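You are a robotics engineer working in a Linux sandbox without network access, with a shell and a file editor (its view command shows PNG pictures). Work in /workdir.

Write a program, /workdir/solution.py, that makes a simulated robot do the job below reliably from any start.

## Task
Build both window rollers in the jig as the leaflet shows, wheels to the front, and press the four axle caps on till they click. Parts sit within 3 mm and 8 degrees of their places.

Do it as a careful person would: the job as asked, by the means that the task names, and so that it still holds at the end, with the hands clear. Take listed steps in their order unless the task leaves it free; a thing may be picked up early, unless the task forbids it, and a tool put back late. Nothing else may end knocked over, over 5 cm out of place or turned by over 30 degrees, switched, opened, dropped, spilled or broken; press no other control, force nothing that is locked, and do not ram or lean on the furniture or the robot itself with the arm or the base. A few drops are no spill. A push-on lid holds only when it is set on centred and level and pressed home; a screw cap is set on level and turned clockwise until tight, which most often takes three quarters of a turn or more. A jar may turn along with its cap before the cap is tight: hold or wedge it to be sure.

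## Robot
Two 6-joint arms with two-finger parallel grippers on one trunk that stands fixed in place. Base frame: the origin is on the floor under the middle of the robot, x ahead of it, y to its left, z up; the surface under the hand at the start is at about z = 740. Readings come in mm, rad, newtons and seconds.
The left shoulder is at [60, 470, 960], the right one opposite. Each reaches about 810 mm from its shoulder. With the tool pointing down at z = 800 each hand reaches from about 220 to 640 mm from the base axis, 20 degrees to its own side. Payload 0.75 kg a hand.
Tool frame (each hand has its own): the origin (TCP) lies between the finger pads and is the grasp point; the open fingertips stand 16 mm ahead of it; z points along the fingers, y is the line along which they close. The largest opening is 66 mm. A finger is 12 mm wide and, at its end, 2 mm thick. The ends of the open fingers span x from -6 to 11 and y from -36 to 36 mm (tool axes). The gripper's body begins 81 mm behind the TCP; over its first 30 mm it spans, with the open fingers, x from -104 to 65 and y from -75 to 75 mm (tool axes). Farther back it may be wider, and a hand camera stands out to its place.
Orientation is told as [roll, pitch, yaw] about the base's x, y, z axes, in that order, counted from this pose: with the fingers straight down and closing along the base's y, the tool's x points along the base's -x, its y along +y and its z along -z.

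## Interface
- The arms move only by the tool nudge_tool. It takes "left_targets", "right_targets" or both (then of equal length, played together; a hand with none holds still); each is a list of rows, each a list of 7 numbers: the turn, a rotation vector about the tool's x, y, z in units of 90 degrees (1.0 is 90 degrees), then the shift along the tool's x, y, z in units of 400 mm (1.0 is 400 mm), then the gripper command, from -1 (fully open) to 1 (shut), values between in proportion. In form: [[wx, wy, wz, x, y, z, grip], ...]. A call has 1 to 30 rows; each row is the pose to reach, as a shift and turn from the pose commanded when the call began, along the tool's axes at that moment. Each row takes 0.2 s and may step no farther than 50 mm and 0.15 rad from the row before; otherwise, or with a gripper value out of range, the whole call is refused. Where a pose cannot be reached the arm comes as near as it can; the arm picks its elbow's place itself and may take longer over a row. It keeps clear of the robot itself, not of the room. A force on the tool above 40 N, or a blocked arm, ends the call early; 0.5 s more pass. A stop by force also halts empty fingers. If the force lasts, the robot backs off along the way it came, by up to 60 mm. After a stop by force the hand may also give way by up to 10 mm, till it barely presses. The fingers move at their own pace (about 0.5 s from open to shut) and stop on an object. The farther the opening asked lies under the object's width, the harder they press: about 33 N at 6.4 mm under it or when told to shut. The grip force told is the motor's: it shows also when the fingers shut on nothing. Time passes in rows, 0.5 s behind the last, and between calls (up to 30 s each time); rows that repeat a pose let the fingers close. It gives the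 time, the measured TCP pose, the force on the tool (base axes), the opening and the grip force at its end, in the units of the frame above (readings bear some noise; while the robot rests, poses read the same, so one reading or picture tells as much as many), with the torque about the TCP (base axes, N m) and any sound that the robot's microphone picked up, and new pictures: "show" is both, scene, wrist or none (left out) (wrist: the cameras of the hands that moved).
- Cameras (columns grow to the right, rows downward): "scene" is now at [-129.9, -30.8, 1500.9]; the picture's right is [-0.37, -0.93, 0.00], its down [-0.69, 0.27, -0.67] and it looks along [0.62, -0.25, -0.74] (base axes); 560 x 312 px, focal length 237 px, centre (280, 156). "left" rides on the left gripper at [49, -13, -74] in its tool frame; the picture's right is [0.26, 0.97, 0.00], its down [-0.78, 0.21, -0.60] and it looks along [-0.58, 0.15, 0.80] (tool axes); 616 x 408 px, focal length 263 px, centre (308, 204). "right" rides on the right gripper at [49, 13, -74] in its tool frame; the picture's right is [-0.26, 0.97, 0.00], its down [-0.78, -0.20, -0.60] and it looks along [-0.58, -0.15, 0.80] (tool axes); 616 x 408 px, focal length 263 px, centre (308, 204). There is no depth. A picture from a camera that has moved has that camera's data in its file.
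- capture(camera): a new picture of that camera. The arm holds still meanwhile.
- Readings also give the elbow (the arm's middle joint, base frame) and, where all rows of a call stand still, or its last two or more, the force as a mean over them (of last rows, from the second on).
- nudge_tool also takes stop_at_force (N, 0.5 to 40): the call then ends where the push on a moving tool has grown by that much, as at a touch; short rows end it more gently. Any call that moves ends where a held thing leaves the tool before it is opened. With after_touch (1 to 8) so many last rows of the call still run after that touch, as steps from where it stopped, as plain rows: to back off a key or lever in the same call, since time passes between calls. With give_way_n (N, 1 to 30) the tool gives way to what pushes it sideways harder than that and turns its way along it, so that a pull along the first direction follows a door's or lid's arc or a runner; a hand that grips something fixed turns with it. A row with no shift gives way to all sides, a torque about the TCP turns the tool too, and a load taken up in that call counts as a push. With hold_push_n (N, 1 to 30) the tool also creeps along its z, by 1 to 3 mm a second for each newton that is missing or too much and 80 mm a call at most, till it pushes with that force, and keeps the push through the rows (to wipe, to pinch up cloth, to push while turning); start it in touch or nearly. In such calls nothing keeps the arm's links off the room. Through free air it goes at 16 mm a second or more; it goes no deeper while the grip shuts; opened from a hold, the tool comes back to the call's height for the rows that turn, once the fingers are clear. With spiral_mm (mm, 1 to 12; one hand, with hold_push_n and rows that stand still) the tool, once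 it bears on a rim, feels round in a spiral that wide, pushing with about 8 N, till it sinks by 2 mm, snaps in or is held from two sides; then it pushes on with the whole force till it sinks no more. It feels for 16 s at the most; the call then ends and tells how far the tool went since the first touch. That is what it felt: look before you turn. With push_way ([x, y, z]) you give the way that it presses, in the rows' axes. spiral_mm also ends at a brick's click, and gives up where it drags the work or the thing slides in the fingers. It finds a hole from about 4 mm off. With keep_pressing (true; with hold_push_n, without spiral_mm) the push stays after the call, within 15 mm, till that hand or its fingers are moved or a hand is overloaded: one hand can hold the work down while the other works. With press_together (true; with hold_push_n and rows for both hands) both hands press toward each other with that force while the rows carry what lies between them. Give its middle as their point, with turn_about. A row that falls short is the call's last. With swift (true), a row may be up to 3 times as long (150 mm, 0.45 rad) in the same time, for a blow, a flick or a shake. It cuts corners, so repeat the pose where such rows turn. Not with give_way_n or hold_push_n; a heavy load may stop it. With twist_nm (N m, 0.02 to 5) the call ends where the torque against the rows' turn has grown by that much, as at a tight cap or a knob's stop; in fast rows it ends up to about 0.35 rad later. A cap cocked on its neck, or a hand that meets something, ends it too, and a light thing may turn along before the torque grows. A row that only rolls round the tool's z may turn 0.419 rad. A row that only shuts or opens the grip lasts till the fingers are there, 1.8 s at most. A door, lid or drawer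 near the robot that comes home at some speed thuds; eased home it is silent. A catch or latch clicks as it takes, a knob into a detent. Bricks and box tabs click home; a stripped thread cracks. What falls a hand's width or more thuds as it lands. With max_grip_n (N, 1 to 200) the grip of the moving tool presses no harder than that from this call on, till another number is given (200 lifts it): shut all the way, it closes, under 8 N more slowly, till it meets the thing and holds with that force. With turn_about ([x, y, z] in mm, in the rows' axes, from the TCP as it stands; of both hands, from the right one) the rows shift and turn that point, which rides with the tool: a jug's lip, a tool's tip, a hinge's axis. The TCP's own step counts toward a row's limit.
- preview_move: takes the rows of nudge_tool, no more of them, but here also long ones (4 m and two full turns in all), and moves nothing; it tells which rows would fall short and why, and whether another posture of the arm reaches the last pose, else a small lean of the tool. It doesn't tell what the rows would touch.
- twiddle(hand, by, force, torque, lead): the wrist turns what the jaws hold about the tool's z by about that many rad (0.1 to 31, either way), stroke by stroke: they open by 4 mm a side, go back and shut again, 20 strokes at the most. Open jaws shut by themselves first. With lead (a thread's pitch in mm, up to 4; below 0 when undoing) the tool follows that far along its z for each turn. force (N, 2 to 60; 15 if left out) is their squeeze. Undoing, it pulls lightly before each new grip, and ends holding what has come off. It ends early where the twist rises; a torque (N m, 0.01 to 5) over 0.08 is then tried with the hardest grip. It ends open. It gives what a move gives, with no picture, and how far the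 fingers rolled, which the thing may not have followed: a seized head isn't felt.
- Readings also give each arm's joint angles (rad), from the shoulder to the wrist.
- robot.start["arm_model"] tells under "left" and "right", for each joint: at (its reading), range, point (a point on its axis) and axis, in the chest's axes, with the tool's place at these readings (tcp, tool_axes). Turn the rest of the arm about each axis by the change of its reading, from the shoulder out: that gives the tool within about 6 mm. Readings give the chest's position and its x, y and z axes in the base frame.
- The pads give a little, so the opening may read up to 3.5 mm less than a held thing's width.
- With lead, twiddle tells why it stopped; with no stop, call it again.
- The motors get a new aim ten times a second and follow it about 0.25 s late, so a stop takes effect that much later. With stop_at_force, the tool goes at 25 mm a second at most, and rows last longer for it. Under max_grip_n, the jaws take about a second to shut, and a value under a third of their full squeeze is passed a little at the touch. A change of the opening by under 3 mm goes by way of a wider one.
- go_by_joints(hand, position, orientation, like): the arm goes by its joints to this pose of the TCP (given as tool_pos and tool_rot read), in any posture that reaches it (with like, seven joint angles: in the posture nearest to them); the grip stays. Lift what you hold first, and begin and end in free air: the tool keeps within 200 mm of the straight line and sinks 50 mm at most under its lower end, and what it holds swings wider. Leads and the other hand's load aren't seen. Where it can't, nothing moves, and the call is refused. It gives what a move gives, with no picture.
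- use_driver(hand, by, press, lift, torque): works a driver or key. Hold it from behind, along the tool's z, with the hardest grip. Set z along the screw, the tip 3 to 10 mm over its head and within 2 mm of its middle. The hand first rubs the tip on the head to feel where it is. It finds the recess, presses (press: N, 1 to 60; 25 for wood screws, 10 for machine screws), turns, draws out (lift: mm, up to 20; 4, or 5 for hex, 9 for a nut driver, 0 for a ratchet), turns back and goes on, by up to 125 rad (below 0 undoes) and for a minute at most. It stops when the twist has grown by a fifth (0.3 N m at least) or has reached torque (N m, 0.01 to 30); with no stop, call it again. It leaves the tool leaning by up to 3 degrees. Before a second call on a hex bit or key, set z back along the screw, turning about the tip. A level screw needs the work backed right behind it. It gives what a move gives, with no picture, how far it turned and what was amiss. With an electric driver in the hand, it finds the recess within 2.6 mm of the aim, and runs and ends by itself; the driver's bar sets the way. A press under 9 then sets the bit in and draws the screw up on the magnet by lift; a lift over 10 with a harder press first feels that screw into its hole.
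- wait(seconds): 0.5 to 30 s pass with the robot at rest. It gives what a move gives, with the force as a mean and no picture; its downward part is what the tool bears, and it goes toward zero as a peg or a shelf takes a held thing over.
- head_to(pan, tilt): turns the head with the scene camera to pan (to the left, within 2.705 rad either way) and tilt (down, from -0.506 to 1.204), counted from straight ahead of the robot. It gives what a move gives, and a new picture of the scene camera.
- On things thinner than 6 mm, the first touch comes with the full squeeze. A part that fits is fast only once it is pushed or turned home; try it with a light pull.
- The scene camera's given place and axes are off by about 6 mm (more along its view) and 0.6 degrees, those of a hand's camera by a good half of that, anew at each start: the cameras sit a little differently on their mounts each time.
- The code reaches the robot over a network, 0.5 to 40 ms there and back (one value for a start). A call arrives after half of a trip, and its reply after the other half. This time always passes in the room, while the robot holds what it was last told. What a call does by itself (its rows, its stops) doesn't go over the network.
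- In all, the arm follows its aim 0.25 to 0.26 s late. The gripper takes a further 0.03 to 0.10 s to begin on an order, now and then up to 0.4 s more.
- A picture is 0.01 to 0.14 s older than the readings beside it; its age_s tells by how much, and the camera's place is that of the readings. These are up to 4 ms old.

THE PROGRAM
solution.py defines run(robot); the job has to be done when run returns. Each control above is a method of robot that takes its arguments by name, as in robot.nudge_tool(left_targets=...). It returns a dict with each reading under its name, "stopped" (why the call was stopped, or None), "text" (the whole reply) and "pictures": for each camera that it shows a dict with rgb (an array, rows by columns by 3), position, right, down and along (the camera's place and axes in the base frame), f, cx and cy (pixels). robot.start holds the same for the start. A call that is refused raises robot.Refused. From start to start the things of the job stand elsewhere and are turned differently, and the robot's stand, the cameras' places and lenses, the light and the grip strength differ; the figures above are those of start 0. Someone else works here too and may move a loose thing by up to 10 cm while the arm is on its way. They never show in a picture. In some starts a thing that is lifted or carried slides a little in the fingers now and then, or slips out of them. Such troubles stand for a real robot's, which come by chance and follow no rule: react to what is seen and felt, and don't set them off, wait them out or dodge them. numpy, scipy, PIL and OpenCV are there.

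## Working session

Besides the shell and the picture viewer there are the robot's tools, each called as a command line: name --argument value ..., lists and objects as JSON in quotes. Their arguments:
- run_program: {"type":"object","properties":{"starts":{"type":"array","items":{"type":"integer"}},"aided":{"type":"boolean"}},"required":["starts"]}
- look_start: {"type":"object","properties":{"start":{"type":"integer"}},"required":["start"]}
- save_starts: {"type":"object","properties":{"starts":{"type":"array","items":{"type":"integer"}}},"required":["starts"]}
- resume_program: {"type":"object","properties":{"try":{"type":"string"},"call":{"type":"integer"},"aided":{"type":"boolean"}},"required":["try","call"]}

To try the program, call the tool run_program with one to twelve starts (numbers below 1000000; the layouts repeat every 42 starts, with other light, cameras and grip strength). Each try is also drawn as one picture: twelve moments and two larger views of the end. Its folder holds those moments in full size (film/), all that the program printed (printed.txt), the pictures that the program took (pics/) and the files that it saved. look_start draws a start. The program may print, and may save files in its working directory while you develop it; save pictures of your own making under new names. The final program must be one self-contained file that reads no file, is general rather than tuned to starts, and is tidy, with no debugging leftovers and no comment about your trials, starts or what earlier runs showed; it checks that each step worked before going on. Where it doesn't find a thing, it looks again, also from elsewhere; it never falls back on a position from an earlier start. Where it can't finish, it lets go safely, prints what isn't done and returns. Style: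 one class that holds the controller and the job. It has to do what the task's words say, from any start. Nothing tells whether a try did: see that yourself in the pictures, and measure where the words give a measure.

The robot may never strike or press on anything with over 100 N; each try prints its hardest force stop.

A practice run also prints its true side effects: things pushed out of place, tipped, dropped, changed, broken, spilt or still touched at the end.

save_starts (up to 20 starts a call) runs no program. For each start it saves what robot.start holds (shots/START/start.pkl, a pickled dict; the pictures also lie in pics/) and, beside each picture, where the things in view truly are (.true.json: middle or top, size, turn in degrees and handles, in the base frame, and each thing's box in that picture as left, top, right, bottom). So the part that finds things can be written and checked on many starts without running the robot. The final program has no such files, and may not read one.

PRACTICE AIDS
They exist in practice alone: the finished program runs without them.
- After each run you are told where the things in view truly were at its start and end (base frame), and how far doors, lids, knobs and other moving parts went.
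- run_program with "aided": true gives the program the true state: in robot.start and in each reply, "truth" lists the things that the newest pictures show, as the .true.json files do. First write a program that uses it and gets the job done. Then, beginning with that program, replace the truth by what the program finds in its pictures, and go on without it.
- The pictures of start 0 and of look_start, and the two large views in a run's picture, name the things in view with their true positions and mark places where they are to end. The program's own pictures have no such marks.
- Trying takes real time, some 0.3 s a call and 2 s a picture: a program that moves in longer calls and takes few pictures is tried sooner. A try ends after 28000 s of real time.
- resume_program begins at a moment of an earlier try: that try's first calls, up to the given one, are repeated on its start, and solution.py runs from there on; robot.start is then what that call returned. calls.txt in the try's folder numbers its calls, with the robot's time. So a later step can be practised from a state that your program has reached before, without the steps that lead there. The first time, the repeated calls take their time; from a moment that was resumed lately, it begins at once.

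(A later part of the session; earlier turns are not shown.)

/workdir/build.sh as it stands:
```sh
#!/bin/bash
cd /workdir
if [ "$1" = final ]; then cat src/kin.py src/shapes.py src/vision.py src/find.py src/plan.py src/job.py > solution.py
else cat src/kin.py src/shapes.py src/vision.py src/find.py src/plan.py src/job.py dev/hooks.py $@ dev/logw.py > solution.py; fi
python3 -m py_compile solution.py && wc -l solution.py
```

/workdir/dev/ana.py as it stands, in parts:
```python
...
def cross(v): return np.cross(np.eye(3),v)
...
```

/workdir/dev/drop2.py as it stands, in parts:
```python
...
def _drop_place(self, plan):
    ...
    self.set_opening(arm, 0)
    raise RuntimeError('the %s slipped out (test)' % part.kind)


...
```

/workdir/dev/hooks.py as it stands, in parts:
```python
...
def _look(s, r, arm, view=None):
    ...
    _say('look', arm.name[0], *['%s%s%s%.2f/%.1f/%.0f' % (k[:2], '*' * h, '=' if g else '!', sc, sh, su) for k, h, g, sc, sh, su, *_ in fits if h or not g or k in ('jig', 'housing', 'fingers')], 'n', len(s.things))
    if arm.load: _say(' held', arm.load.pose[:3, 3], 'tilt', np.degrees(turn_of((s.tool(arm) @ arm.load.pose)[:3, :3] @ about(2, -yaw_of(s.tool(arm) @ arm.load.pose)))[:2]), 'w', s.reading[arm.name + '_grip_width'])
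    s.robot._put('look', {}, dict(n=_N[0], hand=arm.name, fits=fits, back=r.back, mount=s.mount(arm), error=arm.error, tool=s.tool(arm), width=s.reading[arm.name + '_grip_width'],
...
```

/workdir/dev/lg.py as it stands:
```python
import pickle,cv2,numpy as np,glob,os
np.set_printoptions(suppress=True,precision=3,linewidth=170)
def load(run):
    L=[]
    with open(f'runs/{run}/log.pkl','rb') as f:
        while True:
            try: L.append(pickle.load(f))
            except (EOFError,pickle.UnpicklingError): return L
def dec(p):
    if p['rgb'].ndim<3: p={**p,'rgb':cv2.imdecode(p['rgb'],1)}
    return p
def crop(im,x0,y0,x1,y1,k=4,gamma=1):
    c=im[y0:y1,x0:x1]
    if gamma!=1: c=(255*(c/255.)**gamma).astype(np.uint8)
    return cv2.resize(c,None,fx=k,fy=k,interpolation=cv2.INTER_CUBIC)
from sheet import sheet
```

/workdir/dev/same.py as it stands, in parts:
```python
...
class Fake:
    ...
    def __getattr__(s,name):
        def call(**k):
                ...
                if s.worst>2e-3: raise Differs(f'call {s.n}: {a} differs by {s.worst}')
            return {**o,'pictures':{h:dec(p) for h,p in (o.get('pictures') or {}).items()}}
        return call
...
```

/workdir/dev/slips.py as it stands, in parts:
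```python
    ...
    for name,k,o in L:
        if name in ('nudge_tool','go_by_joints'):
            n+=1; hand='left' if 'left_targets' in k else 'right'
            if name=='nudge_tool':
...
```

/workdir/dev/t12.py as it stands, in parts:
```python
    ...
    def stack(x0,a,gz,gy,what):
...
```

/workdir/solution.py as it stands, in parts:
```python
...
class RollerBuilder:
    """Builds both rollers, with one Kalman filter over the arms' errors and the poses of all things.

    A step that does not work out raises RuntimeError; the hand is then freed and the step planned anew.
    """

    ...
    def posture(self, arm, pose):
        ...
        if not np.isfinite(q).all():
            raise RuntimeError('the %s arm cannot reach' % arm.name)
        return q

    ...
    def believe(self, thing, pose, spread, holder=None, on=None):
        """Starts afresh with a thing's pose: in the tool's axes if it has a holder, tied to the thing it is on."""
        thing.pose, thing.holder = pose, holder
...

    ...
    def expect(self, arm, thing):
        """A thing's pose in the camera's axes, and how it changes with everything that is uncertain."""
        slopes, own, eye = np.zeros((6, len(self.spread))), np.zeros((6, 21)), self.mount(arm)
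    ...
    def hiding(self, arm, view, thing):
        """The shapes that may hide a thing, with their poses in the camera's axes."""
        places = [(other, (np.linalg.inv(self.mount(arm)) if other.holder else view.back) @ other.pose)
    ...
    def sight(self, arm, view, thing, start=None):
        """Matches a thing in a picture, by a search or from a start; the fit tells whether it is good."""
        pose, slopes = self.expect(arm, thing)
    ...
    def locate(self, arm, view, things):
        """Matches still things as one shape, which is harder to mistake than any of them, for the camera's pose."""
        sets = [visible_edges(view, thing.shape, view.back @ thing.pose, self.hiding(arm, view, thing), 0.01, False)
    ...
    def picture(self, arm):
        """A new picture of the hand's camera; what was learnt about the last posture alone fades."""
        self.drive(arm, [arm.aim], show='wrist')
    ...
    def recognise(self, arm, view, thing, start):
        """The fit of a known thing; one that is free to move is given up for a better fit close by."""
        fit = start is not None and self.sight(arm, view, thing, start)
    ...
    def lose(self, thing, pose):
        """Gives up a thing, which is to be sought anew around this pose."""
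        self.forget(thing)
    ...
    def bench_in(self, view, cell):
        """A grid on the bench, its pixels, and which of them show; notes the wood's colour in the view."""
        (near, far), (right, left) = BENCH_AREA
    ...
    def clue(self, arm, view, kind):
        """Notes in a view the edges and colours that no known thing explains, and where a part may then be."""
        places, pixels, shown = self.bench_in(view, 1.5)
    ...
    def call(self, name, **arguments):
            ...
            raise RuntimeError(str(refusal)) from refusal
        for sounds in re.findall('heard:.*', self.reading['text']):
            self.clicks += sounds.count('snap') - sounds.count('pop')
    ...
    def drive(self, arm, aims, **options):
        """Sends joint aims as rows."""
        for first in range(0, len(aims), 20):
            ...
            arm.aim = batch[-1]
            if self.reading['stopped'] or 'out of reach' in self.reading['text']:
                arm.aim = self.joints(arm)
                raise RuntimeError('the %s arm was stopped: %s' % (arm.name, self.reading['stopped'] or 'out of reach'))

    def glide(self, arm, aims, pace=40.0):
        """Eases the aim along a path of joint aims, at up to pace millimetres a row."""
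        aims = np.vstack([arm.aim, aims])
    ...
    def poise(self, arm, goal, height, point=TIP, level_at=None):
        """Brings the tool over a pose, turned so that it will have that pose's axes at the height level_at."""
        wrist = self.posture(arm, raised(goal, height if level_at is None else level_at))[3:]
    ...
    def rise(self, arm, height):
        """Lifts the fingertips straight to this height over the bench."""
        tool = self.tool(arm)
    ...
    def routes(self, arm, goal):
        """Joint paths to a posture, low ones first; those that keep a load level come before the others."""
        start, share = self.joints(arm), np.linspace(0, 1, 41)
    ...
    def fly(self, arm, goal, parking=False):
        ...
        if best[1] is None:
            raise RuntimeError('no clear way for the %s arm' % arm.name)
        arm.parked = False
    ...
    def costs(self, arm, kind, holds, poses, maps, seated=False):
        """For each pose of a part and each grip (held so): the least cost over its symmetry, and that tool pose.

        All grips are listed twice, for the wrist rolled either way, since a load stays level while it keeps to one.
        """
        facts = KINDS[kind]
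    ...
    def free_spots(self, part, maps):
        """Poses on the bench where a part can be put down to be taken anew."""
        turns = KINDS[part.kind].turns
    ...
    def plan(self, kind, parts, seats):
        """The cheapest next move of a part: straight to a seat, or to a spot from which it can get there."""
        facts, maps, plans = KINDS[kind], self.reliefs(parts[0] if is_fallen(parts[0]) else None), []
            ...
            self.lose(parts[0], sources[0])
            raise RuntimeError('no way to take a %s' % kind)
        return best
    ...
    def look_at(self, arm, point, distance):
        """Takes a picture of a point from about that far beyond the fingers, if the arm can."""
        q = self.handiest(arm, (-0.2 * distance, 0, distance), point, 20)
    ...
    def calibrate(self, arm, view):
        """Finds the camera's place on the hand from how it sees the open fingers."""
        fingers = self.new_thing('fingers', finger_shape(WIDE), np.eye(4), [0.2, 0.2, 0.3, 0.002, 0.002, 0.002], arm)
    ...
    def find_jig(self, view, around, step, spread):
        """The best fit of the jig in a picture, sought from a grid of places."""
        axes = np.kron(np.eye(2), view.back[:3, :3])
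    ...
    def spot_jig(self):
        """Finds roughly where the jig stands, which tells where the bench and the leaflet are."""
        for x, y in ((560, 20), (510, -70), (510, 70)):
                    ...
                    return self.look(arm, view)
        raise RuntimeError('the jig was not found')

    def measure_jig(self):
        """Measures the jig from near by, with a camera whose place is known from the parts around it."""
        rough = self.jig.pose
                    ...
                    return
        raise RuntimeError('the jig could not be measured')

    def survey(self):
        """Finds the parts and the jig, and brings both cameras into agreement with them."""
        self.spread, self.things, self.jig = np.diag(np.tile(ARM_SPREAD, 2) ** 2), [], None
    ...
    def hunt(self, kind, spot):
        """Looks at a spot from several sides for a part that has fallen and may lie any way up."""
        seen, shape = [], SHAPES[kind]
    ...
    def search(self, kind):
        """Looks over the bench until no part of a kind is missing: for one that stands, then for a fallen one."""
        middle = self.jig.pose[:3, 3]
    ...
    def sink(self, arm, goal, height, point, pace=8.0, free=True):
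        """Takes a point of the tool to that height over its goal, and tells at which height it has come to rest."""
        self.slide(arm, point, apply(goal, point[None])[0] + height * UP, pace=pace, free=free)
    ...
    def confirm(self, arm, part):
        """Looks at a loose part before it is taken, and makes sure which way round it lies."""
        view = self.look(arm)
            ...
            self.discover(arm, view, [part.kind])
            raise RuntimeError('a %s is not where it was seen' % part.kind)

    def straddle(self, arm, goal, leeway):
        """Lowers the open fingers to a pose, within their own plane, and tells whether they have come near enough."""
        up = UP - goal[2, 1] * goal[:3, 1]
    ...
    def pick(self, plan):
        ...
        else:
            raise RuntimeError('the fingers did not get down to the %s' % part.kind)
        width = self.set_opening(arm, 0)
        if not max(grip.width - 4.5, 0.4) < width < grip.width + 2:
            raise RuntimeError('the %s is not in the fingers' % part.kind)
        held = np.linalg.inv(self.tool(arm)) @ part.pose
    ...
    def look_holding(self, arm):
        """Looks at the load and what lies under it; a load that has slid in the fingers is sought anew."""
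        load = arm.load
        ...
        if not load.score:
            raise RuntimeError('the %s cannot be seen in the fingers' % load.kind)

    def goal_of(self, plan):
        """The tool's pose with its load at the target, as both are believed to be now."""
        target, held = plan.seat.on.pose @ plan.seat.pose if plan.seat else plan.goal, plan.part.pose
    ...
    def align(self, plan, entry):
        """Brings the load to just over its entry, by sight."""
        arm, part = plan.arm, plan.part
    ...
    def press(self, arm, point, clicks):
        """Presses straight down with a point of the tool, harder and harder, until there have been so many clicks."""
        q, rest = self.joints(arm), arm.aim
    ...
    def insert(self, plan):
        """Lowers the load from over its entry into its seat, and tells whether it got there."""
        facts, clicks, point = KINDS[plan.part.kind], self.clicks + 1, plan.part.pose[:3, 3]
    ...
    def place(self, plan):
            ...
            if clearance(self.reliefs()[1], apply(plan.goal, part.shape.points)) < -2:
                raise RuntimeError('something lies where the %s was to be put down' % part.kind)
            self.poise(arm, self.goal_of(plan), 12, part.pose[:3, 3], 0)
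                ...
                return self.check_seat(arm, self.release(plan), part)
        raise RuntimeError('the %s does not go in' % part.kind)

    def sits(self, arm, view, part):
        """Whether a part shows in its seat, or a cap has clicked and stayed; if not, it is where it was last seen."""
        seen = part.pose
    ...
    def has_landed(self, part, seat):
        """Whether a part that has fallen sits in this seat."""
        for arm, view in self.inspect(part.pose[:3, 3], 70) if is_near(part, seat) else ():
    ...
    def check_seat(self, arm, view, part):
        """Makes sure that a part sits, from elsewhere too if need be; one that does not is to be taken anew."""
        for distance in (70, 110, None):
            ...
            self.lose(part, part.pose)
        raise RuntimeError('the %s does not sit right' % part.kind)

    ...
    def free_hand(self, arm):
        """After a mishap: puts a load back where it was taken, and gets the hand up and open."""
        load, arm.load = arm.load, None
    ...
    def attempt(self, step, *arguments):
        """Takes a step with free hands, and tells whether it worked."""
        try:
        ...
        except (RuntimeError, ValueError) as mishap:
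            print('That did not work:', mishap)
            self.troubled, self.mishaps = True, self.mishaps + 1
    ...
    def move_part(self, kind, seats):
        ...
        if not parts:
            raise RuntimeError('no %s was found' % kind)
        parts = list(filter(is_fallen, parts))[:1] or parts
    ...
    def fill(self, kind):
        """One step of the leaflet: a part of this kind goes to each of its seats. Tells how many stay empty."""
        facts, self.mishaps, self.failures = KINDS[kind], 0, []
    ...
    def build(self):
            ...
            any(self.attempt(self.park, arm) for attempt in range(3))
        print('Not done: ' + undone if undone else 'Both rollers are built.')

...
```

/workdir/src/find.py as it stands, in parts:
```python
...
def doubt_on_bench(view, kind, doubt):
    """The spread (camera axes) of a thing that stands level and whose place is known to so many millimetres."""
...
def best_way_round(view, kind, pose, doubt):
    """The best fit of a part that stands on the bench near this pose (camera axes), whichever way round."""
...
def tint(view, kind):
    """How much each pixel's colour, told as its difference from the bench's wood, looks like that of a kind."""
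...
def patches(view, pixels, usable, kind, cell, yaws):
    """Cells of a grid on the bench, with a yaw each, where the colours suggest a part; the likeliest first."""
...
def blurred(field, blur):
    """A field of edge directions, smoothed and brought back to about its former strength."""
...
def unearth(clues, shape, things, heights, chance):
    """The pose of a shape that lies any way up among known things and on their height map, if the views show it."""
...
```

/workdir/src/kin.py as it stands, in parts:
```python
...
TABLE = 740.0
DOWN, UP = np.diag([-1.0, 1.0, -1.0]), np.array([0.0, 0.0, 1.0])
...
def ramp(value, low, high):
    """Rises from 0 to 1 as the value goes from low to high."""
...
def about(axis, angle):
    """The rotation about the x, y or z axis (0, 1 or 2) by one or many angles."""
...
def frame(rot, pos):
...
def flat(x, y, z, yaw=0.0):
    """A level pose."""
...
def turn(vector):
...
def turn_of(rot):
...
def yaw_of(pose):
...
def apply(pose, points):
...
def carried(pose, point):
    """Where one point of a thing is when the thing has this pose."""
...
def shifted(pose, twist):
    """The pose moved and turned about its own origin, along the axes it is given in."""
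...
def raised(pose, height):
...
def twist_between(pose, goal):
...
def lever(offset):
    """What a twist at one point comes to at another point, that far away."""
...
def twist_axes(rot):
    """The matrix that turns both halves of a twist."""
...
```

```bash
cd /workdir && cat > src/job.py <<'EOF'


# The controller and the job.

# An arm's error has these parts: offsets of its joints, a shift of its shoulder, a twist of the tool that belongs to
# one posture alone, and a twist of the camera on its mount.
JOINTS, SHIFT, SLACK, CAMERA = slice(0, 6), slice(6, 9), slice(9, 15), slice(15, 21)
SLACK_SPREAD = np.array([0.7, 0.7, 0.7, 0.004, 0.004, 0.004])
ARM_SPREAD = np.r_[np.radians([1, 0.8, 0.8, 3, 2.5, 2.5]), 5, 4, 3, SLACK_SPREAD, 2.6, 2.6, 5, 0.005, 0.005, 0.005]

CARRY = 66.0  # The fingertips' height over the bench on their way.
OUTLOOKS = (((-60, 60), (-160, 60), (-170, 250), (-50, 210), (90, 290)),  # Where each hand looks, from the jig.
            ((-80, 0), (-160, -40), (-160, -180), (-10, -180)))
PLAINEST_FIRST = ('plate', 'wheel', 'spacer', 'cap', 'housing', 'jig')


def new_arm(name, slot):
    return SimpleNamespace(name=name, slot=slot, error=np.zeros(len(ARM_SPREAD)), calibrated=False, aim=None,
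                           play=np.zeros((2, 6)), seen_from=np.zeros(6), parked=False, opening=WIDE, load=None)


class RollerBuilder:
    """Builds both rollers, with one Kalman filter over the arms' errors and the poses of all things.

    A step that does not work out raises RuntimeError; the hand is then freed and the step planned anew.
    """

    def __init__(self, robot):
        self.robot, self.reading, self.chance = robot, robot.start, np.random.default_rng(0)
        self.arms = [new_arm(hand, slice(21 * k, 21 * k + 21)) for k, hand in enumerate(HANDS)]
        self.spread = np.diag(np.tile(ARM_SPREAD, 2) ** 2)
        self.things, self.jig, self.lost_at = [], None, np.array([400.0, 0.0, TABLE])
        self.clicks, self.mishaps, self.troubled, self.failed_grips = 0, 0, False, []

    # What is believed about the arms and the things.

    def joints(self, arm):
        return read_joints(self.reading, arm.name)

    def grip_width(self, arm):
        return self.reading[arm.name + '_grip_width']

    def tool(self, arm, q=None):
        """Where the tool truly is at these joint readings, or at the present ones."""
        pose = forward(arm.name, (self.joints(arm) if q is None else q) + arm.error[JOINTS])[0]
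        return shifted(pose, arm.error[SLACK] + np.r_[arm.error[SHIFT], 0, 0, 0])

    def joints_for(self, arm, pose):
        """The joint readings at which the tool truly has this pose; NaN where it is too far."""
        pose = shifted(pose, -arm.error[SLACK] - np.r_[arm.error[SHIFT], 0, 0, 0])
        return inverse(arm.name, pose) - arm.error[JOINTS]

    def posture(self, arm, pose):
        q = self.joints_for(arm, pose)
        if not np.isfinite(q).all():
            raise RuntimeError('the %s arm cannot reach' % arm.name)
        return q

    def mount(self, arm):
        twist = arm.error[CAMERA]
        return MOUNT[arm.name] @ frame(turn(twist[3:]), twist[:3])

    def place_view(self, arm, view):
        """Notes in a view what takes poses from base axes back to its camera's axes."""
        view.back = np.linalg.inv(self.tool(arm) @ self.mount(arm))

    def new_thing(self, kind, shape, pose, spread, holder=None, on=None):
        size = len(self.spread)
        self.spread = np.pad(self.spread, (0, 6))
        thing = SimpleNamespace(kind=kind, shape=shape, slot=slice(size, size + 6), seat=None, misses=0, score=0.0)
        self.believe(thing, pose, spread, holder, on)
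        return thing

    def believe(self, thing, pose, spread, holder=None, on=None):
        """Starts afresh with a thing's pose: in the tool's axes if it has a holder, tied to the thing it is on."""
        thing.pose, thing.holder = pose, holder
        tie = lever(pose[:3, 3] - on.pose[:3, 3]) if on else np.zeros((6, 6))
        self.spread[thing.slot] = tie @ self.spread[(on or thing).slot]
        self.spread[:, thing.slot] = self.spread[:, (on or thing).slot] @ tie.T
        self.loosen(thing, spread)

    def loosen(self, thing, spread):
        """Grows less sure of a thing's pose or an arm's error."""
        self.spread[thing.slot, thing.slot] += np.diag(np.square(spread))

    def learn(self, fit):
        """The filter's update from one fit."""
        gain = self.spread @ fit.slopes.T @ np.linalg.inv(fit.expected)
        self.spread = self.spread - gain @ (fit.expected - fit.spread) @ gain.T
        self.spread = (self.spread + self.spread.T) / 2
        step = gain @ fit.twist
        for arm in self.arms:
            arm.error = arm.error + step[arm.slot]
        for thing in self.things:
            thing.pose = shifted(thing.pose, step[thing.slot])

    def forget(self, thing):
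        self.things = [other for other in self.things if other is not thing]

    def lose(self, thing, pose):
        """Gives up a thing, which is to be sought anew around this pose."""
        self.forget(thing)
        self.lost_at = np.r_[pose[:2, 3], TABLE + 15]

    def is_loose(self, thing):
        return thing is not self.jig and not thing.seat and not thing.holder

    def missing(self, kind):
        return sum(thing.kind == kind for thing in self.things) < (4 if kind in ('wheel', 'cap') else 2)

    def reliefs(self, without=None):
        placed = [(thing.shape, thing.pose) for thing in self.things if not thing.holder and thing is not without]
        return relief(placed + [(BENCH, self.jig.pose if self.jig else flat(470, -100, TABLE))])

    # Seeing.

    def picture(self, arm):
        """A new picture of the hand's camera; what was learnt about the last posture alone fades."""
        self.drive(arm, [arm.aim], show='wrist')
        view, q = prepare(self.reading['pictures'][arm.name]), self.joints(arm)
        view.mask = finger_mask(view, self.mount(arm), self.grip_width(arm))
        kept = 0.99 * np.exp(-np.linalg.norm((q - arm.seen_from) * (2, 2, 2, 1, 1, 1)) / 1.5)
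        slack = slice(arm.slot.start + SLACK.start, arm.slot.start + SLACK.stop)
        arm.error[SLACK] *= kept
        self.spread[slack] *= kept
        self.spread[:, slack] *= kept
        self.spread[slack, slack] += np.diag((1 - kept ** 2) * SLACK_SPREAD ** 2)
        arm.seen_from = q
        self.place_view(arm, view)
        return view

    def expect(self, arm, thing):
        """A thing's pose in the camera's axes, and how it changes with everything that is uncertain."""
        slopes, own, eye = np.zeros((6, len(self.spread))), np.zeros((6, len(arm.error))), self.mount(arm)
        if not thing.holder:
            q, point = self.joints(arm), thing.pose[:3, 3]
            tool = self.tool(arm, q)
            eye = tool @ eye
            own[:, JOINTS] = jacobian(arm.name, q + arm.error[JOINTS], point)
            own[:, SHIFT], own[:, SLACK] = np.eye(6, 3), lever(point - tool[:3, 3])
        pose, back = np.linalg.inv(eye) @ thing.pose, twist_axes(eye[:3, :3].T)
        slopes[:, thing.slot] = back
        slopes[:, arm.slot] = -back @ own - np.pad(lever(pose[:3, 3]), ((0, 0), (CAMERA.start, 0)))
        return pose, slopes

    def hiding(self, arm, view, thing):
        """The shapes that may hide a thing, with their poses in the camera's axes."""
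        places = [(other, (np.linalg.inv(self.mount(arm)) if other.holder else view.back) @ other.pose)
                  for other in [thing] + self.things]
        way = places[0][1][:3, 3] / np.linalg.norm(places[0][1][:3, 3])
        return [(other.shape, place) for other, place in places
                if other is not thing and (other is not self.jig or self.is_loose(thing))
                and np.linalg.norm(np.cross(place[:3, 3], way)) < thing.shape.radius + other.shape.radius + 10]

    def in_view(self, arm, view, thing):
        pose = view.back @ thing.pose
        return (np.linalg.norm(pose[:3, 3]) < (560 if thing is self.jig else 450)
                and visible_edges(view, thing.shape, pose, self.hiding(arm, view, thing), 4.0).share > 0.2)

    def sight(self, arm, view, thing, start=None):
        """Matches a thing in a picture, by a search or from a start; the fit tells whether it is good."""
        pose, slopes = self.expect(arm, thing)
        spread = slopes @ self.spread @ slopes.T + bias(thing.shape, pose)
        if start is None:
            fit = match(view, thing.shape, pose, spread, self.hiding(arm, view, thing), thing.kind != 'fingers')
        else:
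            fit = refine(view, thing.shape, pose, spread, twist_between(pose, start), self.hiding(arm, view, thing))
        if fit:
            fit.slopes, fit.expected, fit.good = slopes, spread, fit.score > 0.38 and fit.surprise < 6
        return fit

    def locate(self, arm, view, things):
        """Matches still things as one shape, which is harder to mistake than any of them, for the camera's pose."""
        sets = [visible_edges(view, thing.shape, view.back @ thing.pose, self.hiding(arm, view, thing), 0.01, False)
                for thing in things]
        middle = np.vstack([edges.points for edges in sets]).mean(0)
        pose, slopes = self.expect(arm, things[0])
        slopes, scene, pose = lever(middle - pose[:3, 3]) @ slopes, merged(sets, middle), frame(np.eye(3), middle)
        spread = slopes @ self.spread @ slopes.T + np.diag(np.repeat([0.3, 0.002], 3) ** 2)
        fit = match(view, scene, pose, spread, tries=3)
        if fit and fit.score < 0.6:
            other = match(view, scene, pose, spread + np.diag(np.repeat([4, 0.02], 3) ** 2), tries=3)
            if other and other.score > max(0.5, fit.score + 0.08):
                self.loosen(arm, 0.5 * ARM_SPREAD)
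                fit = other
        return fit.pose @ np.linalg.inv(pose) @ view.back if fit and fit.score > 0.45 else None

    def recognise(self, arm, view, thing, start):
        """The fit of a known thing; one that is free to move is given up for a better fit close by."""
        fit = None if start is None else self.sight(arm, view, thing, start)
        if not fit or not fit.good or fit.score < 0.55:
            fit = self.sight(arm, view, thing)
        if fit and not thing.seat and not thing.holder:
            doubt = doubt_on_bench(view, thing.kind, 3)
            rival = match(view, thing.shape, fit.pose, doubt, self.hiding(arm, view, thing))
            if rival and rival.score > max(0.5, fit.score + 0.04 if fit.good else 0):
                turning = 0.05 if len(thing.shape.boxes) else 0
                self.loosen(thing, [5, 5, 4, 0.1, 0.1, 0.1] if is_fallen(thing) else [5, 5, 0, 0, 0, turning])
                fit = self.sight(arm, view, thing, rival.pose)
        return fit

    def look(self, arm, view=None):
        """Matches all things near the camera, and looks for those that are missing."""
        view = view or self.picture(arm)
        shown = [thing for thing in self.things if not thing.holder and self.in_view(arm, view, thing)]
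        shown.sort(key=lambda thing: PLAINEST_FIRST.index(thing.kind))
        back = self.locate(arm, view, shown) if len(shown) > 1 else None
        for thing in self.things:
            thing.score = 0.0
        for thing in shown + ([arm.load] if arm.load else []):
            fit = self.recognise(arm, view, thing, None if back is None or thing.holder else back @ thing.pose)
            if fit and fit.good:
                self.learn(fit)
                thing.misses, thing.score = 0, fit.score
            elif fit and fit.edges.share > 0.6:
                thing.misses += 1
        self.things = [thing for thing in self.things if thing.misses < 2 or not self.is_loose(thing)]
        self.place_view(arm, view)
        for thing in sorted(filter(self.is_loose, self.things), key=lambda thing: (thing.shape.radius, thing.score)):
            if any(other is not thing and not other.holder and overlaps(other, thing) for other in self.things):
                self.forget(thing)
        self.discover(arm, view, [kind for kind in KINDS if self.missing(kind)])
        return view

    def is_bare(self, places):
        return lookup(self.reliefs().fair, map_cells(places)) == 0

    def bench_in(self, view, cell):
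        """A grid on the bench, its pixels, and which of them show; notes the wood's colour in the view."""
        (near, far), (right, left) = BENCH_AREA
        grid = np.moveaxis(np.mgrid[near:far:cell, right:left:cell, 5:6], 0, -1)[:, :, 0]
        places, eye = apply(self.jig.pose, grid), np.linalg.inv(view.back @ self.jig.pose)[:3, 3]
        points = apply(view.back, places)
        pixels = project(view, points)
        shown = (points[..., 2] > 20) & (pixels > 0).all(-1) & (pixels < view.size - 1).all(-1)
        shown &= ~lookup(view.mask, pixels) & (np.linalg.norm(points, axis=-1) < min(560, 2.2 * eye[2]))
        coarse = grid[::5, ::5]
        hidden = covered(BENCH, eye, coarse.reshape(-1, 3), 0).reshape(coarse.shape[:2])
        shown &= ~hidden.repeat(5, 0).repeat(5, 1)[:len(grid), :grid.shape[1]]
        bare = shown & self.is_bare(places)
        view.wood = np.median(lookup(view.colour, pixels[bare]) if bare.any() else view.colour[~view.mask], 0)
        return places, pixels, shown

    def discover(self, arm, view, kinds, cell=1.5):
        """Adds the parts of these kinds that stand on the bench, in the picture, where nothing was known to be."""
        if not kinds:
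            return
        back = view.back
        places, pixels, usable = self.bench_in(view, cell)
        for kind in kinds:
            usable &= self.is_bare(places)
            if usable.sum() < 1000:
                return
            yaws = np.arange(0, np.pi, max(0.13, 5 / SHAPES[kind].radius)) if KINDS[kind].turns <= 2 else [0.0]
            fits = [best_way_round(view, kind, back @ flat(*places[at][:2], TABLE, yaw), 3.0)
                    for at, yaw in patches(view, pixels, usable, kind, cell, yaws)]
            for fit in sorted(filter(None, fits), key=lambda fit: -fit.score):
                if fit.score > 0.53 and fit.edges.share > 0.65 and self.missing(kind):
                    self.add(arm, view, kind, fit)

    def add(self, arm, view, kind, fit):
        """Takes a thing that was found standing on the bench into the filter, and gives it if it agrees with it."""
        pose, eye = np.linalg.inv(view.back) @ fit.pose, np.linalg.inv(view.back)[:3, 3]
        place = eye + (pose[:3, 3] - eye) * (TABLE - eye[2]) / (pose[2, 3] - eye[2])
        turning = 0.001 if kind in ('wheel', 'cap') else 0.1
        thing = self.new_thing(kind, SHAPES[kind], flat(*place, yaw_of(pose)), [30, 30, 0.1, 0.001, 0.001, turning])
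        self.things.append(thing)
        fit = self.sight(arm, view, thing, fit.pose)
        if not fit or not fit.good or any(overlaps(other, thing) for other in self.things[:-1] if not other.holder):
            self.forget(thing)
            return None
        self.learn(fit)
        thing.score = fit.score
        self.place_view(arm, view)
        return thing

    def clue(self, arm, view, kind):
        """Notes in a view the edges and colours that no known thing explains, and where a part may then be."""
        _, pixels, shown = self.bench_in(view, 1.5)
        plain, bench = np.ones(view.mask.shape, np.float32), np.zeros(view.mask.shape, np.uint8)
        view.tint = tint(view, kind) * ~view.mask
        for thing in filter(lambda thing: not thing.holder, self.things):
            edges = visible_edges(view, thing.shape, view.back @ thing.pose, self.hiding(arm, view, thing), 1.0)
            for pixel in edges.pixels.round().astype(int):
                cv2.circle(plain, pixel.tolist(), 2, 0.25, -1)
            if edges.count and thing.kind == kind:
                cv2.fillConvexPoly(view.tint, cv2.convexHull(edges.pixels.round().astype(np.int32)), 0.0)
        bench[tuple(pixels[shown].astype(int).T[::-1])] = 1
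        size = SHAPES[kind].radius ** 0.5 * view.f / (np.linalg.inv(view.back)[2, 3] - TABLE)
        blob = cv2.GaussianBlur(view.tint, (0, 0), size) - cv2.GaussianBlur(view.tint, (0, 0), 4 * size)
        view.odds = (np.maximum(blob, 0).astype(float) ** 2 + 1e-6) * cv2.dilate(bench, np.ones((7, 7)))
        novel = view.fields[1] * np.maximum(plain, cv2.dilate(view.tint, np.ones((5, 5)))) * ~view.mask
        view.novel = [blurred(novel, blur) for blur in (0.5 * size, 0.25 * size, 0.8)]
        return view

    # Moving the arms.

    def call(self, name, **arguments):
        """Works a control, keeps its reply and counts the caps that are heard to snap on or to pop off."""
        try:
            self.reading = getattr(self.robot, name)(**arguments)
        except self.robot.Refused as refusal:
            raise RuntimeError(str(refusal)) from refusal
        for sounds in re.findall('heard:.*', self.reading['text']):
            self.clicks += sounds.count('snap') - sounds.count('pop')

    def sync(self, arm):
        """Goes by the joints to where the arm is, after which its aim is known exactly."""
        q = self.joints(arm)
        pose, like = forward(arm.name, q)[0], np.insert(q * SENSE[arm.name], 2, 0)
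        self.call('go_by_joints', hand=arm.name, position=pose[:3, 3].tolist(), like=like.tolist(),
                  orientation=Rotation.from_matrix(pose[:3, :3] @ DOWN).as_euler('xyz').tolist())
        arm.aim = q

    def drive(self, arm, aims, **options):
        """Sends joint aims as rows."""
        for first in range(0, len(aims), 20):
            batch = np.array(aims[first:first + 20])
            steps = np.linalg.inv(forward(arm.name, arm.aim)[0]) @ forward(arm.name, batch)[0]
            rows = np.c_[turn_of(steps[:, :3, :3]) / (np.pi / 2), steps[:, :3, 3] / 400,
                         np.full(len(batch), 1 - 2 * arm.opening / WIDE)]
            self.call('nudge_tool', **{arm.name + '_targets': rows.tolist()}, **options)
            arm.aim = batch[-1]
            if self.reading['stopped'] or 'out of reach' in self.reading['text']:
                arm.aim = self.joints(arm)
                raise RuntimeError('the %s arm was stopped: %s' % (arm.name, self.reading['stopped'] or 'out of reach'))

    def glide(self, arm, aims, pace=40.0):
        """Eases the aim along a path of joint aims, at up to pace millimetres a row."""
        aims = np.vstack([arm.aim, aims])
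        poses = forward(arm.name, aims)[0]
        shifts = np.linalg.norm(np.diff(poses[:, :3, 3], axis=0), axis=1) / pace
        turns = np.linalg.norm(turn_of(poses[1:, :3, :3] @ np.swapaxes(poses[:-1, :3, :3], 1, 2)), axis=1) / 0.125
        length = np.r_[0, np.cumsum(np.max([shifts, turns, np.abs(np.diff(aims, axis=0)).max(1) / 0.2], 0) + 1e-9)]
        count = int(length[-1]) + 4
        speeds = np.minimum(1, 0.4 * np.arange(1, count + 1)) * np.r_[np.ones(count - 3), 0.6, 0.25, 0.05]
        marks = np.r_[np.cumsum(speeds) / speeds.sum(), 1] * length[-1]
        self.drive(arm, np.stack([np.interp(marks, length, column) for column in aims.T], 1))

    def follow(self, arm, path, pace=40.0, free=True):
        """Leads the joints' readings along a path, aiming past it by the friction, which is learnt in free air."""
        ahead, back = friction_lag(arm.name, path[1:])
        ways, lag = np.diff(path, axis=0), path[0] - arm.aim
        lags = np.where(ways > 1e-6, ahead + arm.play[0], np.where(ways < -1e-6, back + arm.play[1], lag))
        self.glide(arm, np.stack([path[:-1] - lags, path[1:] - lags], 1).reshape(-1, 6), pace)
        if free:
            surprise = np.clip(self.joints(arm) - path[-1], -0.008, 0.008) * (0.8, 0.8, 0.8, 0.3, 0.3, 0.3)
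            arm.play = np.clip(arm.play + surprise * [ways[-1] > 1e-6, ways[-1] < -1e-6], -0.02, 0.02)

    def slide(self, arm, point, goal, wrist=None, pace=15.0, free=True):
        """Takes a point of the tool straight to a goal by the three large joints; the wrist goes to its angles."""
        q = self.joints(arm)
        start, path = carried(self.tool(arm, q), point), [q]
        count = 1 + int(np.linalg.norm(goal - start) / 12)
        for share in np.arange(1, count + 1) / count:
            q = np.r_[q[:3], path[0][3:] + (0 if wrist is None else share * (wrist - path[0][3:]))]
            for _ in range(3):
                now = carried(self.tool(arm, q), point)
                slopes = jacobian(arm.name, q + arm.error[JOINTS], now)[:3, :3]
                q = q + np.r_[np.linalg.solve(slopes, start + share * (goal - start) - now), 0, 0, 0]
            path.append(q)
        if not 0.3 < q[2] < 3:
            raise RuntimeError('the %s arm cannot reach' % arm.name)
        self.follow(arm, np.array(path), pace, free)

    def poise(self, arm, goal, height, point=TIP, level_at=None):
        """Brings the tool over a pose, turned so that it will have that pose's axes at the height level_at."""
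        wrist = self.posture(arm, raised(goal, height if level_at is None else level_at))[3:]
        self.slide(arm, point, carried(goal, point) + height * UP, wrist)

    def miss(self, arm, goal, height, point):
        """How far a point of the tool is from that height over its goal."""
        return carried(goal, point) + height * UP - carried(self.tool(arm), point)

    def sink(self, arm, goal, height, point, pace=8.0, free=True):
        """Takes a point of the tool to that height over its goal, and tells at which height it has come to rest."""
        self.slide(arm, point, carried(goal, point) + height * UP, pace=pace, free=free)
        return -self.miss(arm, goal, 0, point)[2]

    def rise(self, arm, height):
        """Lifts the fingertips straight to this height over the bench."""
        tool = self.tool(arm)
        tip = carried(tool, TIP)
        lift = TABLE + height - tip[2]
        wrist = self.joints_for(arm, raised(tool, lift))[3:]
        if lift > 1:
            self.slide(arm, TIP, tip + lift * UP, wrist if np.isfinite(wrist).all() else None, free=False)

    def set_opening(self, arm, opening):
        """Moves the fingers, and tells how far apart they stop."""
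        arm.opening = min(opening, WIDE)
        self.drive(arm, [arm.aim] * 3)
        return self.grip_width(arm)

    def routes(self, arm, goal):
        """Joint paths to a posture, low ones first; those that keep a load level come before the others."""
        start, share = self.joints(arm), np.linspace(0, 1, 41)
        first, last = self.tool(arm, start), self.tool(arm, goal)
        swing = np.arctan2(last[1, 1], last[0, 1]) - np.arctan2(first[1, 1], first[0, 1])
        bump = np.minimum(1, 1.6 * np.sin(np.pi * share))
        for back, lift in ((0, 0), (0, 30), (0, 70), (60, 30), (0, 130), (120, 70), (0, 200)):
            way = ramp(share, 0.1, 0.9) if lift > 30 or back else share
            for angle in swing + np.array([0, -2, 2]) * np.pi:
                rest = turn_of(about(2, -angle) @ last[:3, :3] @ first[:3, :3].T)
                rots = about(2, way * angle) @ Rotation.from_rotvec(np.outer(way, rest)).as_matrix() @ first[:3, :3]
                line = first[:3, 3] + np.outer(way, last[:3, 3] - first[:3, 3]) + np.outer(bump, (-back, 0, lift))
                path = self.joints_for(arm, frame(rots, line))
                if np.isfinite(awkwardness(path[1:-1])).all() and np.abs(np.diff(path, axis=0)).max() < 0.3:
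                    yield path
            yield start + np.outer(way, goal - start) + np.outer(bump, [0, -lift - back, 1.5 * back, 0, 0, 0]) / 550

    def fly(self, arm, goal, parking=False):
        """Moves to a posture by the clearest route, after the other arm has made room."""
        for other in self.arms:
            if other is not arm and not other.parked and not parking:
                self.park(other)
        maps, own = self.reliefs(), finger_points(self.grip_width(arm))
        if arm.load:
            own = np.vstack([own, apply(arm.load.pose, arm.load.shape.points[::5])])
        best, fewest = None, np.inf
        for path in self.routes(arm, goal):
            tools = self.tool(arm, path)
            points = np.concatenate([apply(tools, own), body_points(arm.name, path, tools)], 1)
            gaps, narrows = clearance(maps.fair, points), (clearance(maps.wide, points) < 10).sum()
            if gaps.min() > min(6, gaps[0] - 1, gaps[-1] - 1) and narrows < fewest:
                best, fewest = path, narrows
            if fewest == 0:
                break
        if best is None:
            raise RuntimeError('no clear way for the %s arm' % arm.name)
        arm.parked = False
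        self.follow(arm, best)
        arm.parked = parking

    def park(self, arm):
        rest = inverse(arm.name, frame(DOWN, SHOULDER[arm.name] + (270, 0, 70)))
        self.fly(arm, np.r_[rest[:5], np.clip(self.joints(arm)[5], -2, 2)], parking=True)

    # Planning.

    def costs(self, arm, kind, holds, poses, maps, seated=False):
        """For each pose of a part and each grip (held so): the least cost over its symmetry, and that tool pose.

        All grips are listed twice, for the wrist rolled either way, since a load stays level while it keeps to one.
        """
        facts = KINDS[kind]
        spins = flat(0, 0, 0, np.arange(facts.turns) * 2 * np.pi / facts.turns)
        tools = poses[:, None, None] @ spins @ holds[:, None]
        openings = np.array([grip.width + 5 if seated else grip.opening for grip in facts.grips])
        q = self.joints_for(arm, tools)
        cost = np.maximum(awkwardness(q), awkwardness(self.joints_for(arm, raised(tools, CARRY))))
        for some in np.array_split(np.argwhere(np.isfinite(cost)), 1 + cost.size // 8000):
            at = tuple(some.T)
            fingers = apply(tools[at], finger_points(openings[at[1]]))
            body = np.concatenate([body_points(arm.name, q[at], tools[at]),
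                                   apply(raised(tools[at], 30), finger_points(WIDE)[::3])], 1)
            clear = (clearance(maps.close, fingers) > 0) & (clearance(maps.fair, body) > 5)
            narrow = 0.5 * (clearance(maps.fair, fingers) < 0) + 1.5 * (clearance(maps.wide, body) < 9)
            cost[at] += np.where(clear, narrow, np.inf)
        cost += 4 * ramp(-tools[..., 2, 0], 0.3, 0.8)  # A camera under the hand sees little.
        cost = np.hstack([cost + 0.4 * np.fmax(0, side * q[..., 5]) for side in (-1, 1)])
        best = cost.argmin(2)[..., None, None, None]
        return cost.min(2), np.take_along_axis(np.hstack([tools, tools]), best, 2)[:, :, 0]

    def free_spots(self, part, maps):
        """Poses on the bench where a part can be put down to be taken anew."""
        x, y, yaw = np.mgrid[-195:50:30, -225:260:30, 0:2 * np.pi / KINDS[part.kind].turns:np.pi / 6].reshape(3, -1)
        spots = self.jig.pose @ flat(x, y, 0, yaw)
        points = apply(spots, part.shape.points[::4] * (1, 1, 0))
        on_bench = (points[..., :2] - self.jig.pose[:2, 3] > np.array(BENCH_AREA)[:, 0] + 22).all((1, 2))
        return spots[on_bench & (clearance(maps.wide, points) > -2)]

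    def distrust(self, grip):
        """A cost for being like the grips that have failed in this step."""
        return sum(np.exp(-np.linalg.norm(grip.pose - bad.pose) / 5)
                   for bad in self.failed_grips if bad.width == grip.width)

    def plan(self, kind, parts, seats):
        """The cheapest next move of a part: straight to a seat, or to a spot from which it can get there."""
        facts, maps, plans = KINDS[kind], self.reliefs(parts[0] if is_fallen(parts[0]) else None), []
        extra = np.tile([grip.cost + self.distrust(grip) for grip in facts.grips], 2)
        final = extra + np.tile([np.inf if grip.lean > STEEP else 0 for grip in facts.grips], 2)
        holds = np.array([grip.pose for grip in facts.grips])
        rests = np.array([tipped(SHAPES[kind], grip) for grip in facts.grips]) @ holds
        sources = np.array([part.pose for part in parts])
        goals = raised(np.array([seat_pose(seat) for seat in seats]), facts.release)
        takes = [self.costs(arm, kind, holds, sources, maps) for arm in self.arms]
        puts = [self.costs(arm, kind, holds, goals, maps, seated=True) for arm in self.arms]

        def consider(cost, hand, part, grip, tool, seat=None):
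            arm, way = self.arms[hand], (2 * facts.grips)[grip]
            plans.append(SimpleNamespace(cost=cost + 0.3 * arm.parked, arm=arm, part=parts[part], grip=way, seat=seat,
                                         take=np.linalg.inv(sources[part]) @ takes[hand][1][part, grip],
                                         put=tool, goal=tool @ np.linalg.inv(way.pose)))

        for hand in (0, 1):
            total = takes[hand][0][:, None] + puts[hand][0] + final
            part, seat, grip = np.unravel_index(total.argmin(), total.shape)
            consider(total.min(), hand, part, grip, puts[hand][1][seat, grip], seats[seat])
        if min(plan.cost for plan in plans) > 3:
            for part in range(len(parts)):
                maps = self.reliefs(parts[part])
                spots = self.free_spots(parts[part], maps)
                stops = [self.costs(arm, kind, rests, spots, maps) for arm in self.arms]
                onward = np.min([(stop[0] + put[0].min(0) + final).min(1) for stop, put in zip(stops, puts)], 0)
                for hand in (0, 1):
                    total = takes[hand][0][part] + stops[hand][0] + extra + np.minimum(onward, 20)[:, None] + 1.5
                    spot, grip = np.unravel_index(total.argmin(), total.shape)
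                    consider(total.min(), hand, part, grip, stops[hand][1][spot, grip])
        best = min(plans, key=lambda plan: plan.cost)
        if not np.isfinite(best.cost):
            self.lose(parts[0], sources[0])
            raise RuntimeError('no way to take a %s' % kind)
        return best

    # Finding the jig and the parts.

    def vantage(self, arm, point, distance):
        """The best clear posture from which to see a point about that far beyond the fingers, if there is one."""
        rots = leaning(*np.mgrid[0:2 * np.pi:np.pi / 12, 0.1:0.75:0.1].reshape(2, -1))
        tools = frame(rots, point - rots @ (-0.2 * distance, 0, distance))
        q = self.joints_for(arm, tools)
        cost = awkwardness(q) + 0.3 * np.abs(q - self.joints(arm)).sum(1) + 4 * (1 + rots[:, 2, 2])
        q, tools, cost = (each[np.isfinite(cost)] for each in (q, tools, cost))
        points = np.concatenate([apply(tools, finger_points(WIDE)), body_points(arm.name, q, tools)], 1)
        cost[clearance(self.reliefs().wide, points) < 20] = np.inf
        return q[cost.argmin()] if np.isfinite(cost).any() else None

    def look_at(self, arm, point, distance):
        """Takes a picture of a point from about that far beyond the fingers, if the arm can."""
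        q = self.vantage(arm, point, distance)
        if q is None:
            return None
        arm.opening = WIDE
        self.fly(arm, q)
        view = self.picture(arm)
        if not arm.calibrated:
            self.calibrate(arm, view)
        return view

    def calibrate(self, arm, view):
        """Finds the camera's place on the hand from how it sees the open fingers."""
        fingers = self.new_thing('fingers', finger_shape(WIDE), np.eye(4), [0.2, 0.2, 0.3, 0.002, 0.002, 0.002], arm)
        fit = self.sight(arm, view, fingers)
        if fit and fit.good:
            self.learn(fit)
            arm.calibrated = True
            view.mask = finger_mask(view, self.mount(arm), WIDE)
            self.place_view(arm, view)

    def find_jig(self, view, around, step, spread):
        """The best fit of the jig in a picture, sought from a grid of places."""
        axes = twist_axes(view.back[:3, :3])
        fits = [match(view, SHAPES['jig'], view.back @ around @ flat(x, y, 0), axes @ np.diag(spread) ** 2 @ axes.T)
                for x, y in step * np.mgrid[-1:2, -2:3].reshape(2, -1).T]
        return max((fit for fit in fits if fit and fit.edges.share > 0.5 and fit.score > 0.42),
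                   key=lambda fit: fit.score, default=None)

    def spot_jig(self):
        """Finds roughly where the jig stands, which tells where the bench and the leaflet are."""
        for x, y in ((560, 20), (510, -70), (510, 70)):
            for arm in self.arms:
                view = self.look_at(arm, np.array([x, y, TABLE]), 290)
                fit = view and self.find_jig(view, flat(530, 0, TABLE), 65, [18, 18, 10, 0.05, 0.05, 0.06])
                if fit:
                    self.jig = SimpleNamespace(pose=flat(*(np.linalg.inv(view.back) @ fit.pose)[:2, 3], TABLE))
                    self.look(arm, view)
                    return
        raise RuntimeError('the jig was not found')

    def measure_jig(self):
        """Measures the jig from near by, with a camera whose place is known from the parts around it."""
        rough = self.jig.pose
        for distance in (170, 140, 220):
            for arm in sorted(self.arms, key=lambda arm: arm.parked):
                view = self.look_at(arm, rough[:3, 3], distance)
                fit = view and self.find_jig(self.look(arm, view), rough, 14, [7, 7, 1.5, 0.006, 0.006, 0.03])
                jig = fit and fit.score > 0.5 and self.add(arm, view, 'jig', fit)
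                if jig:
                    self.jig = jig
                    return
        raise RuntimeError('the jig could not be measured')

    def survey(self):
        """Finds the parts and the jig, and brings both cameras into agreement with them."""
        self.spread, self.things, self.jig = np.diag(np.tile(ARM_SPREAD, 2) ** 2), [], None
        for arm in self.arms:
            arm.error, arm.calibrated = np.zeros_like(arm.error), False
            self.sync(arm)
        self.spot_jig()
        for arm, spots in zip(self.arms, OUTLOOKS):
            for x, y in spots:
                view = self.look_at(arm, self.jig.pose[:3, 3] + (x, y, 0), 220)
                if view:
                    self.look(arm, view)
        self.measure_jig()

    def inspect(self, spot, distance):
        """Looks at a spot with the nearer hand; lists that arm with its view, or nothing if neither gets there."""
        for arm in sorted(self.arms, key=lambda arm: np.linalg.norm(spot - SHOULDER[arm.name]) + 150 * arm.parked):
            view = self.look_at(arm, spot, distance)
            if view:
                return [(arm, self.look(arm, view))]
        return []

    def hunt(self, kind, spot):
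        """Looks at a spot from several sides for a part that has fallen and may lie any way up."""
        seen, shape = [], SHAPES[kind]
        for shift, distance in (((0, 0, 0), 170), ((-25, 30, 0), 110), ((-25, -30, 0), 130)):
            if self.missing(kind):
                seen += self.inspect(spot + shift + self.chance.normal(0, 5, 3), distance)
        if seen and self.missing(kind):
            clues = [self.clue(arm, view, kind) for arm, view in seen]
            pose = unearth(clues, shape, self.things, self.reliefs().close, self.chance)
            if pose is not None:
                if KINDS[kind].two_faced and pose[2, 2] < 0.5 * pose[0, 2]:
                    pose = pose @ frame(about(0, np.pi), shape.height * UP)
                self.things.append(self.new_thing(kind, shape, pose, [1.5, 1.5, 2, 0.06, 0.06, 0.06], on=self.jig))

    def search(self, kind):
        """Looks over the bench until no part of a kind is missing: for one that stands, then for a fallen one."""
        middle = self.jig.pose[:3, 3]
        spots = [self.lost_at, middle + 15 * UP] + [middle + (x, y, 0) for side in OUTLOOKS for x, y in side]
        spots.sort(key=lambda spot: np.linalg.norm(spot - self.lost_at))
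        for spot in spots:
            if self.missing(kind):
                self.inspect(spot, 200)
        for spot in spots:
            self.hunt(kind, spot)

    # Taking a part.

    def confirm(self, arm, part):
        """Looks at a loose part before it is taken, and makes sure which way round it lies."""
        view = self.look(arm)
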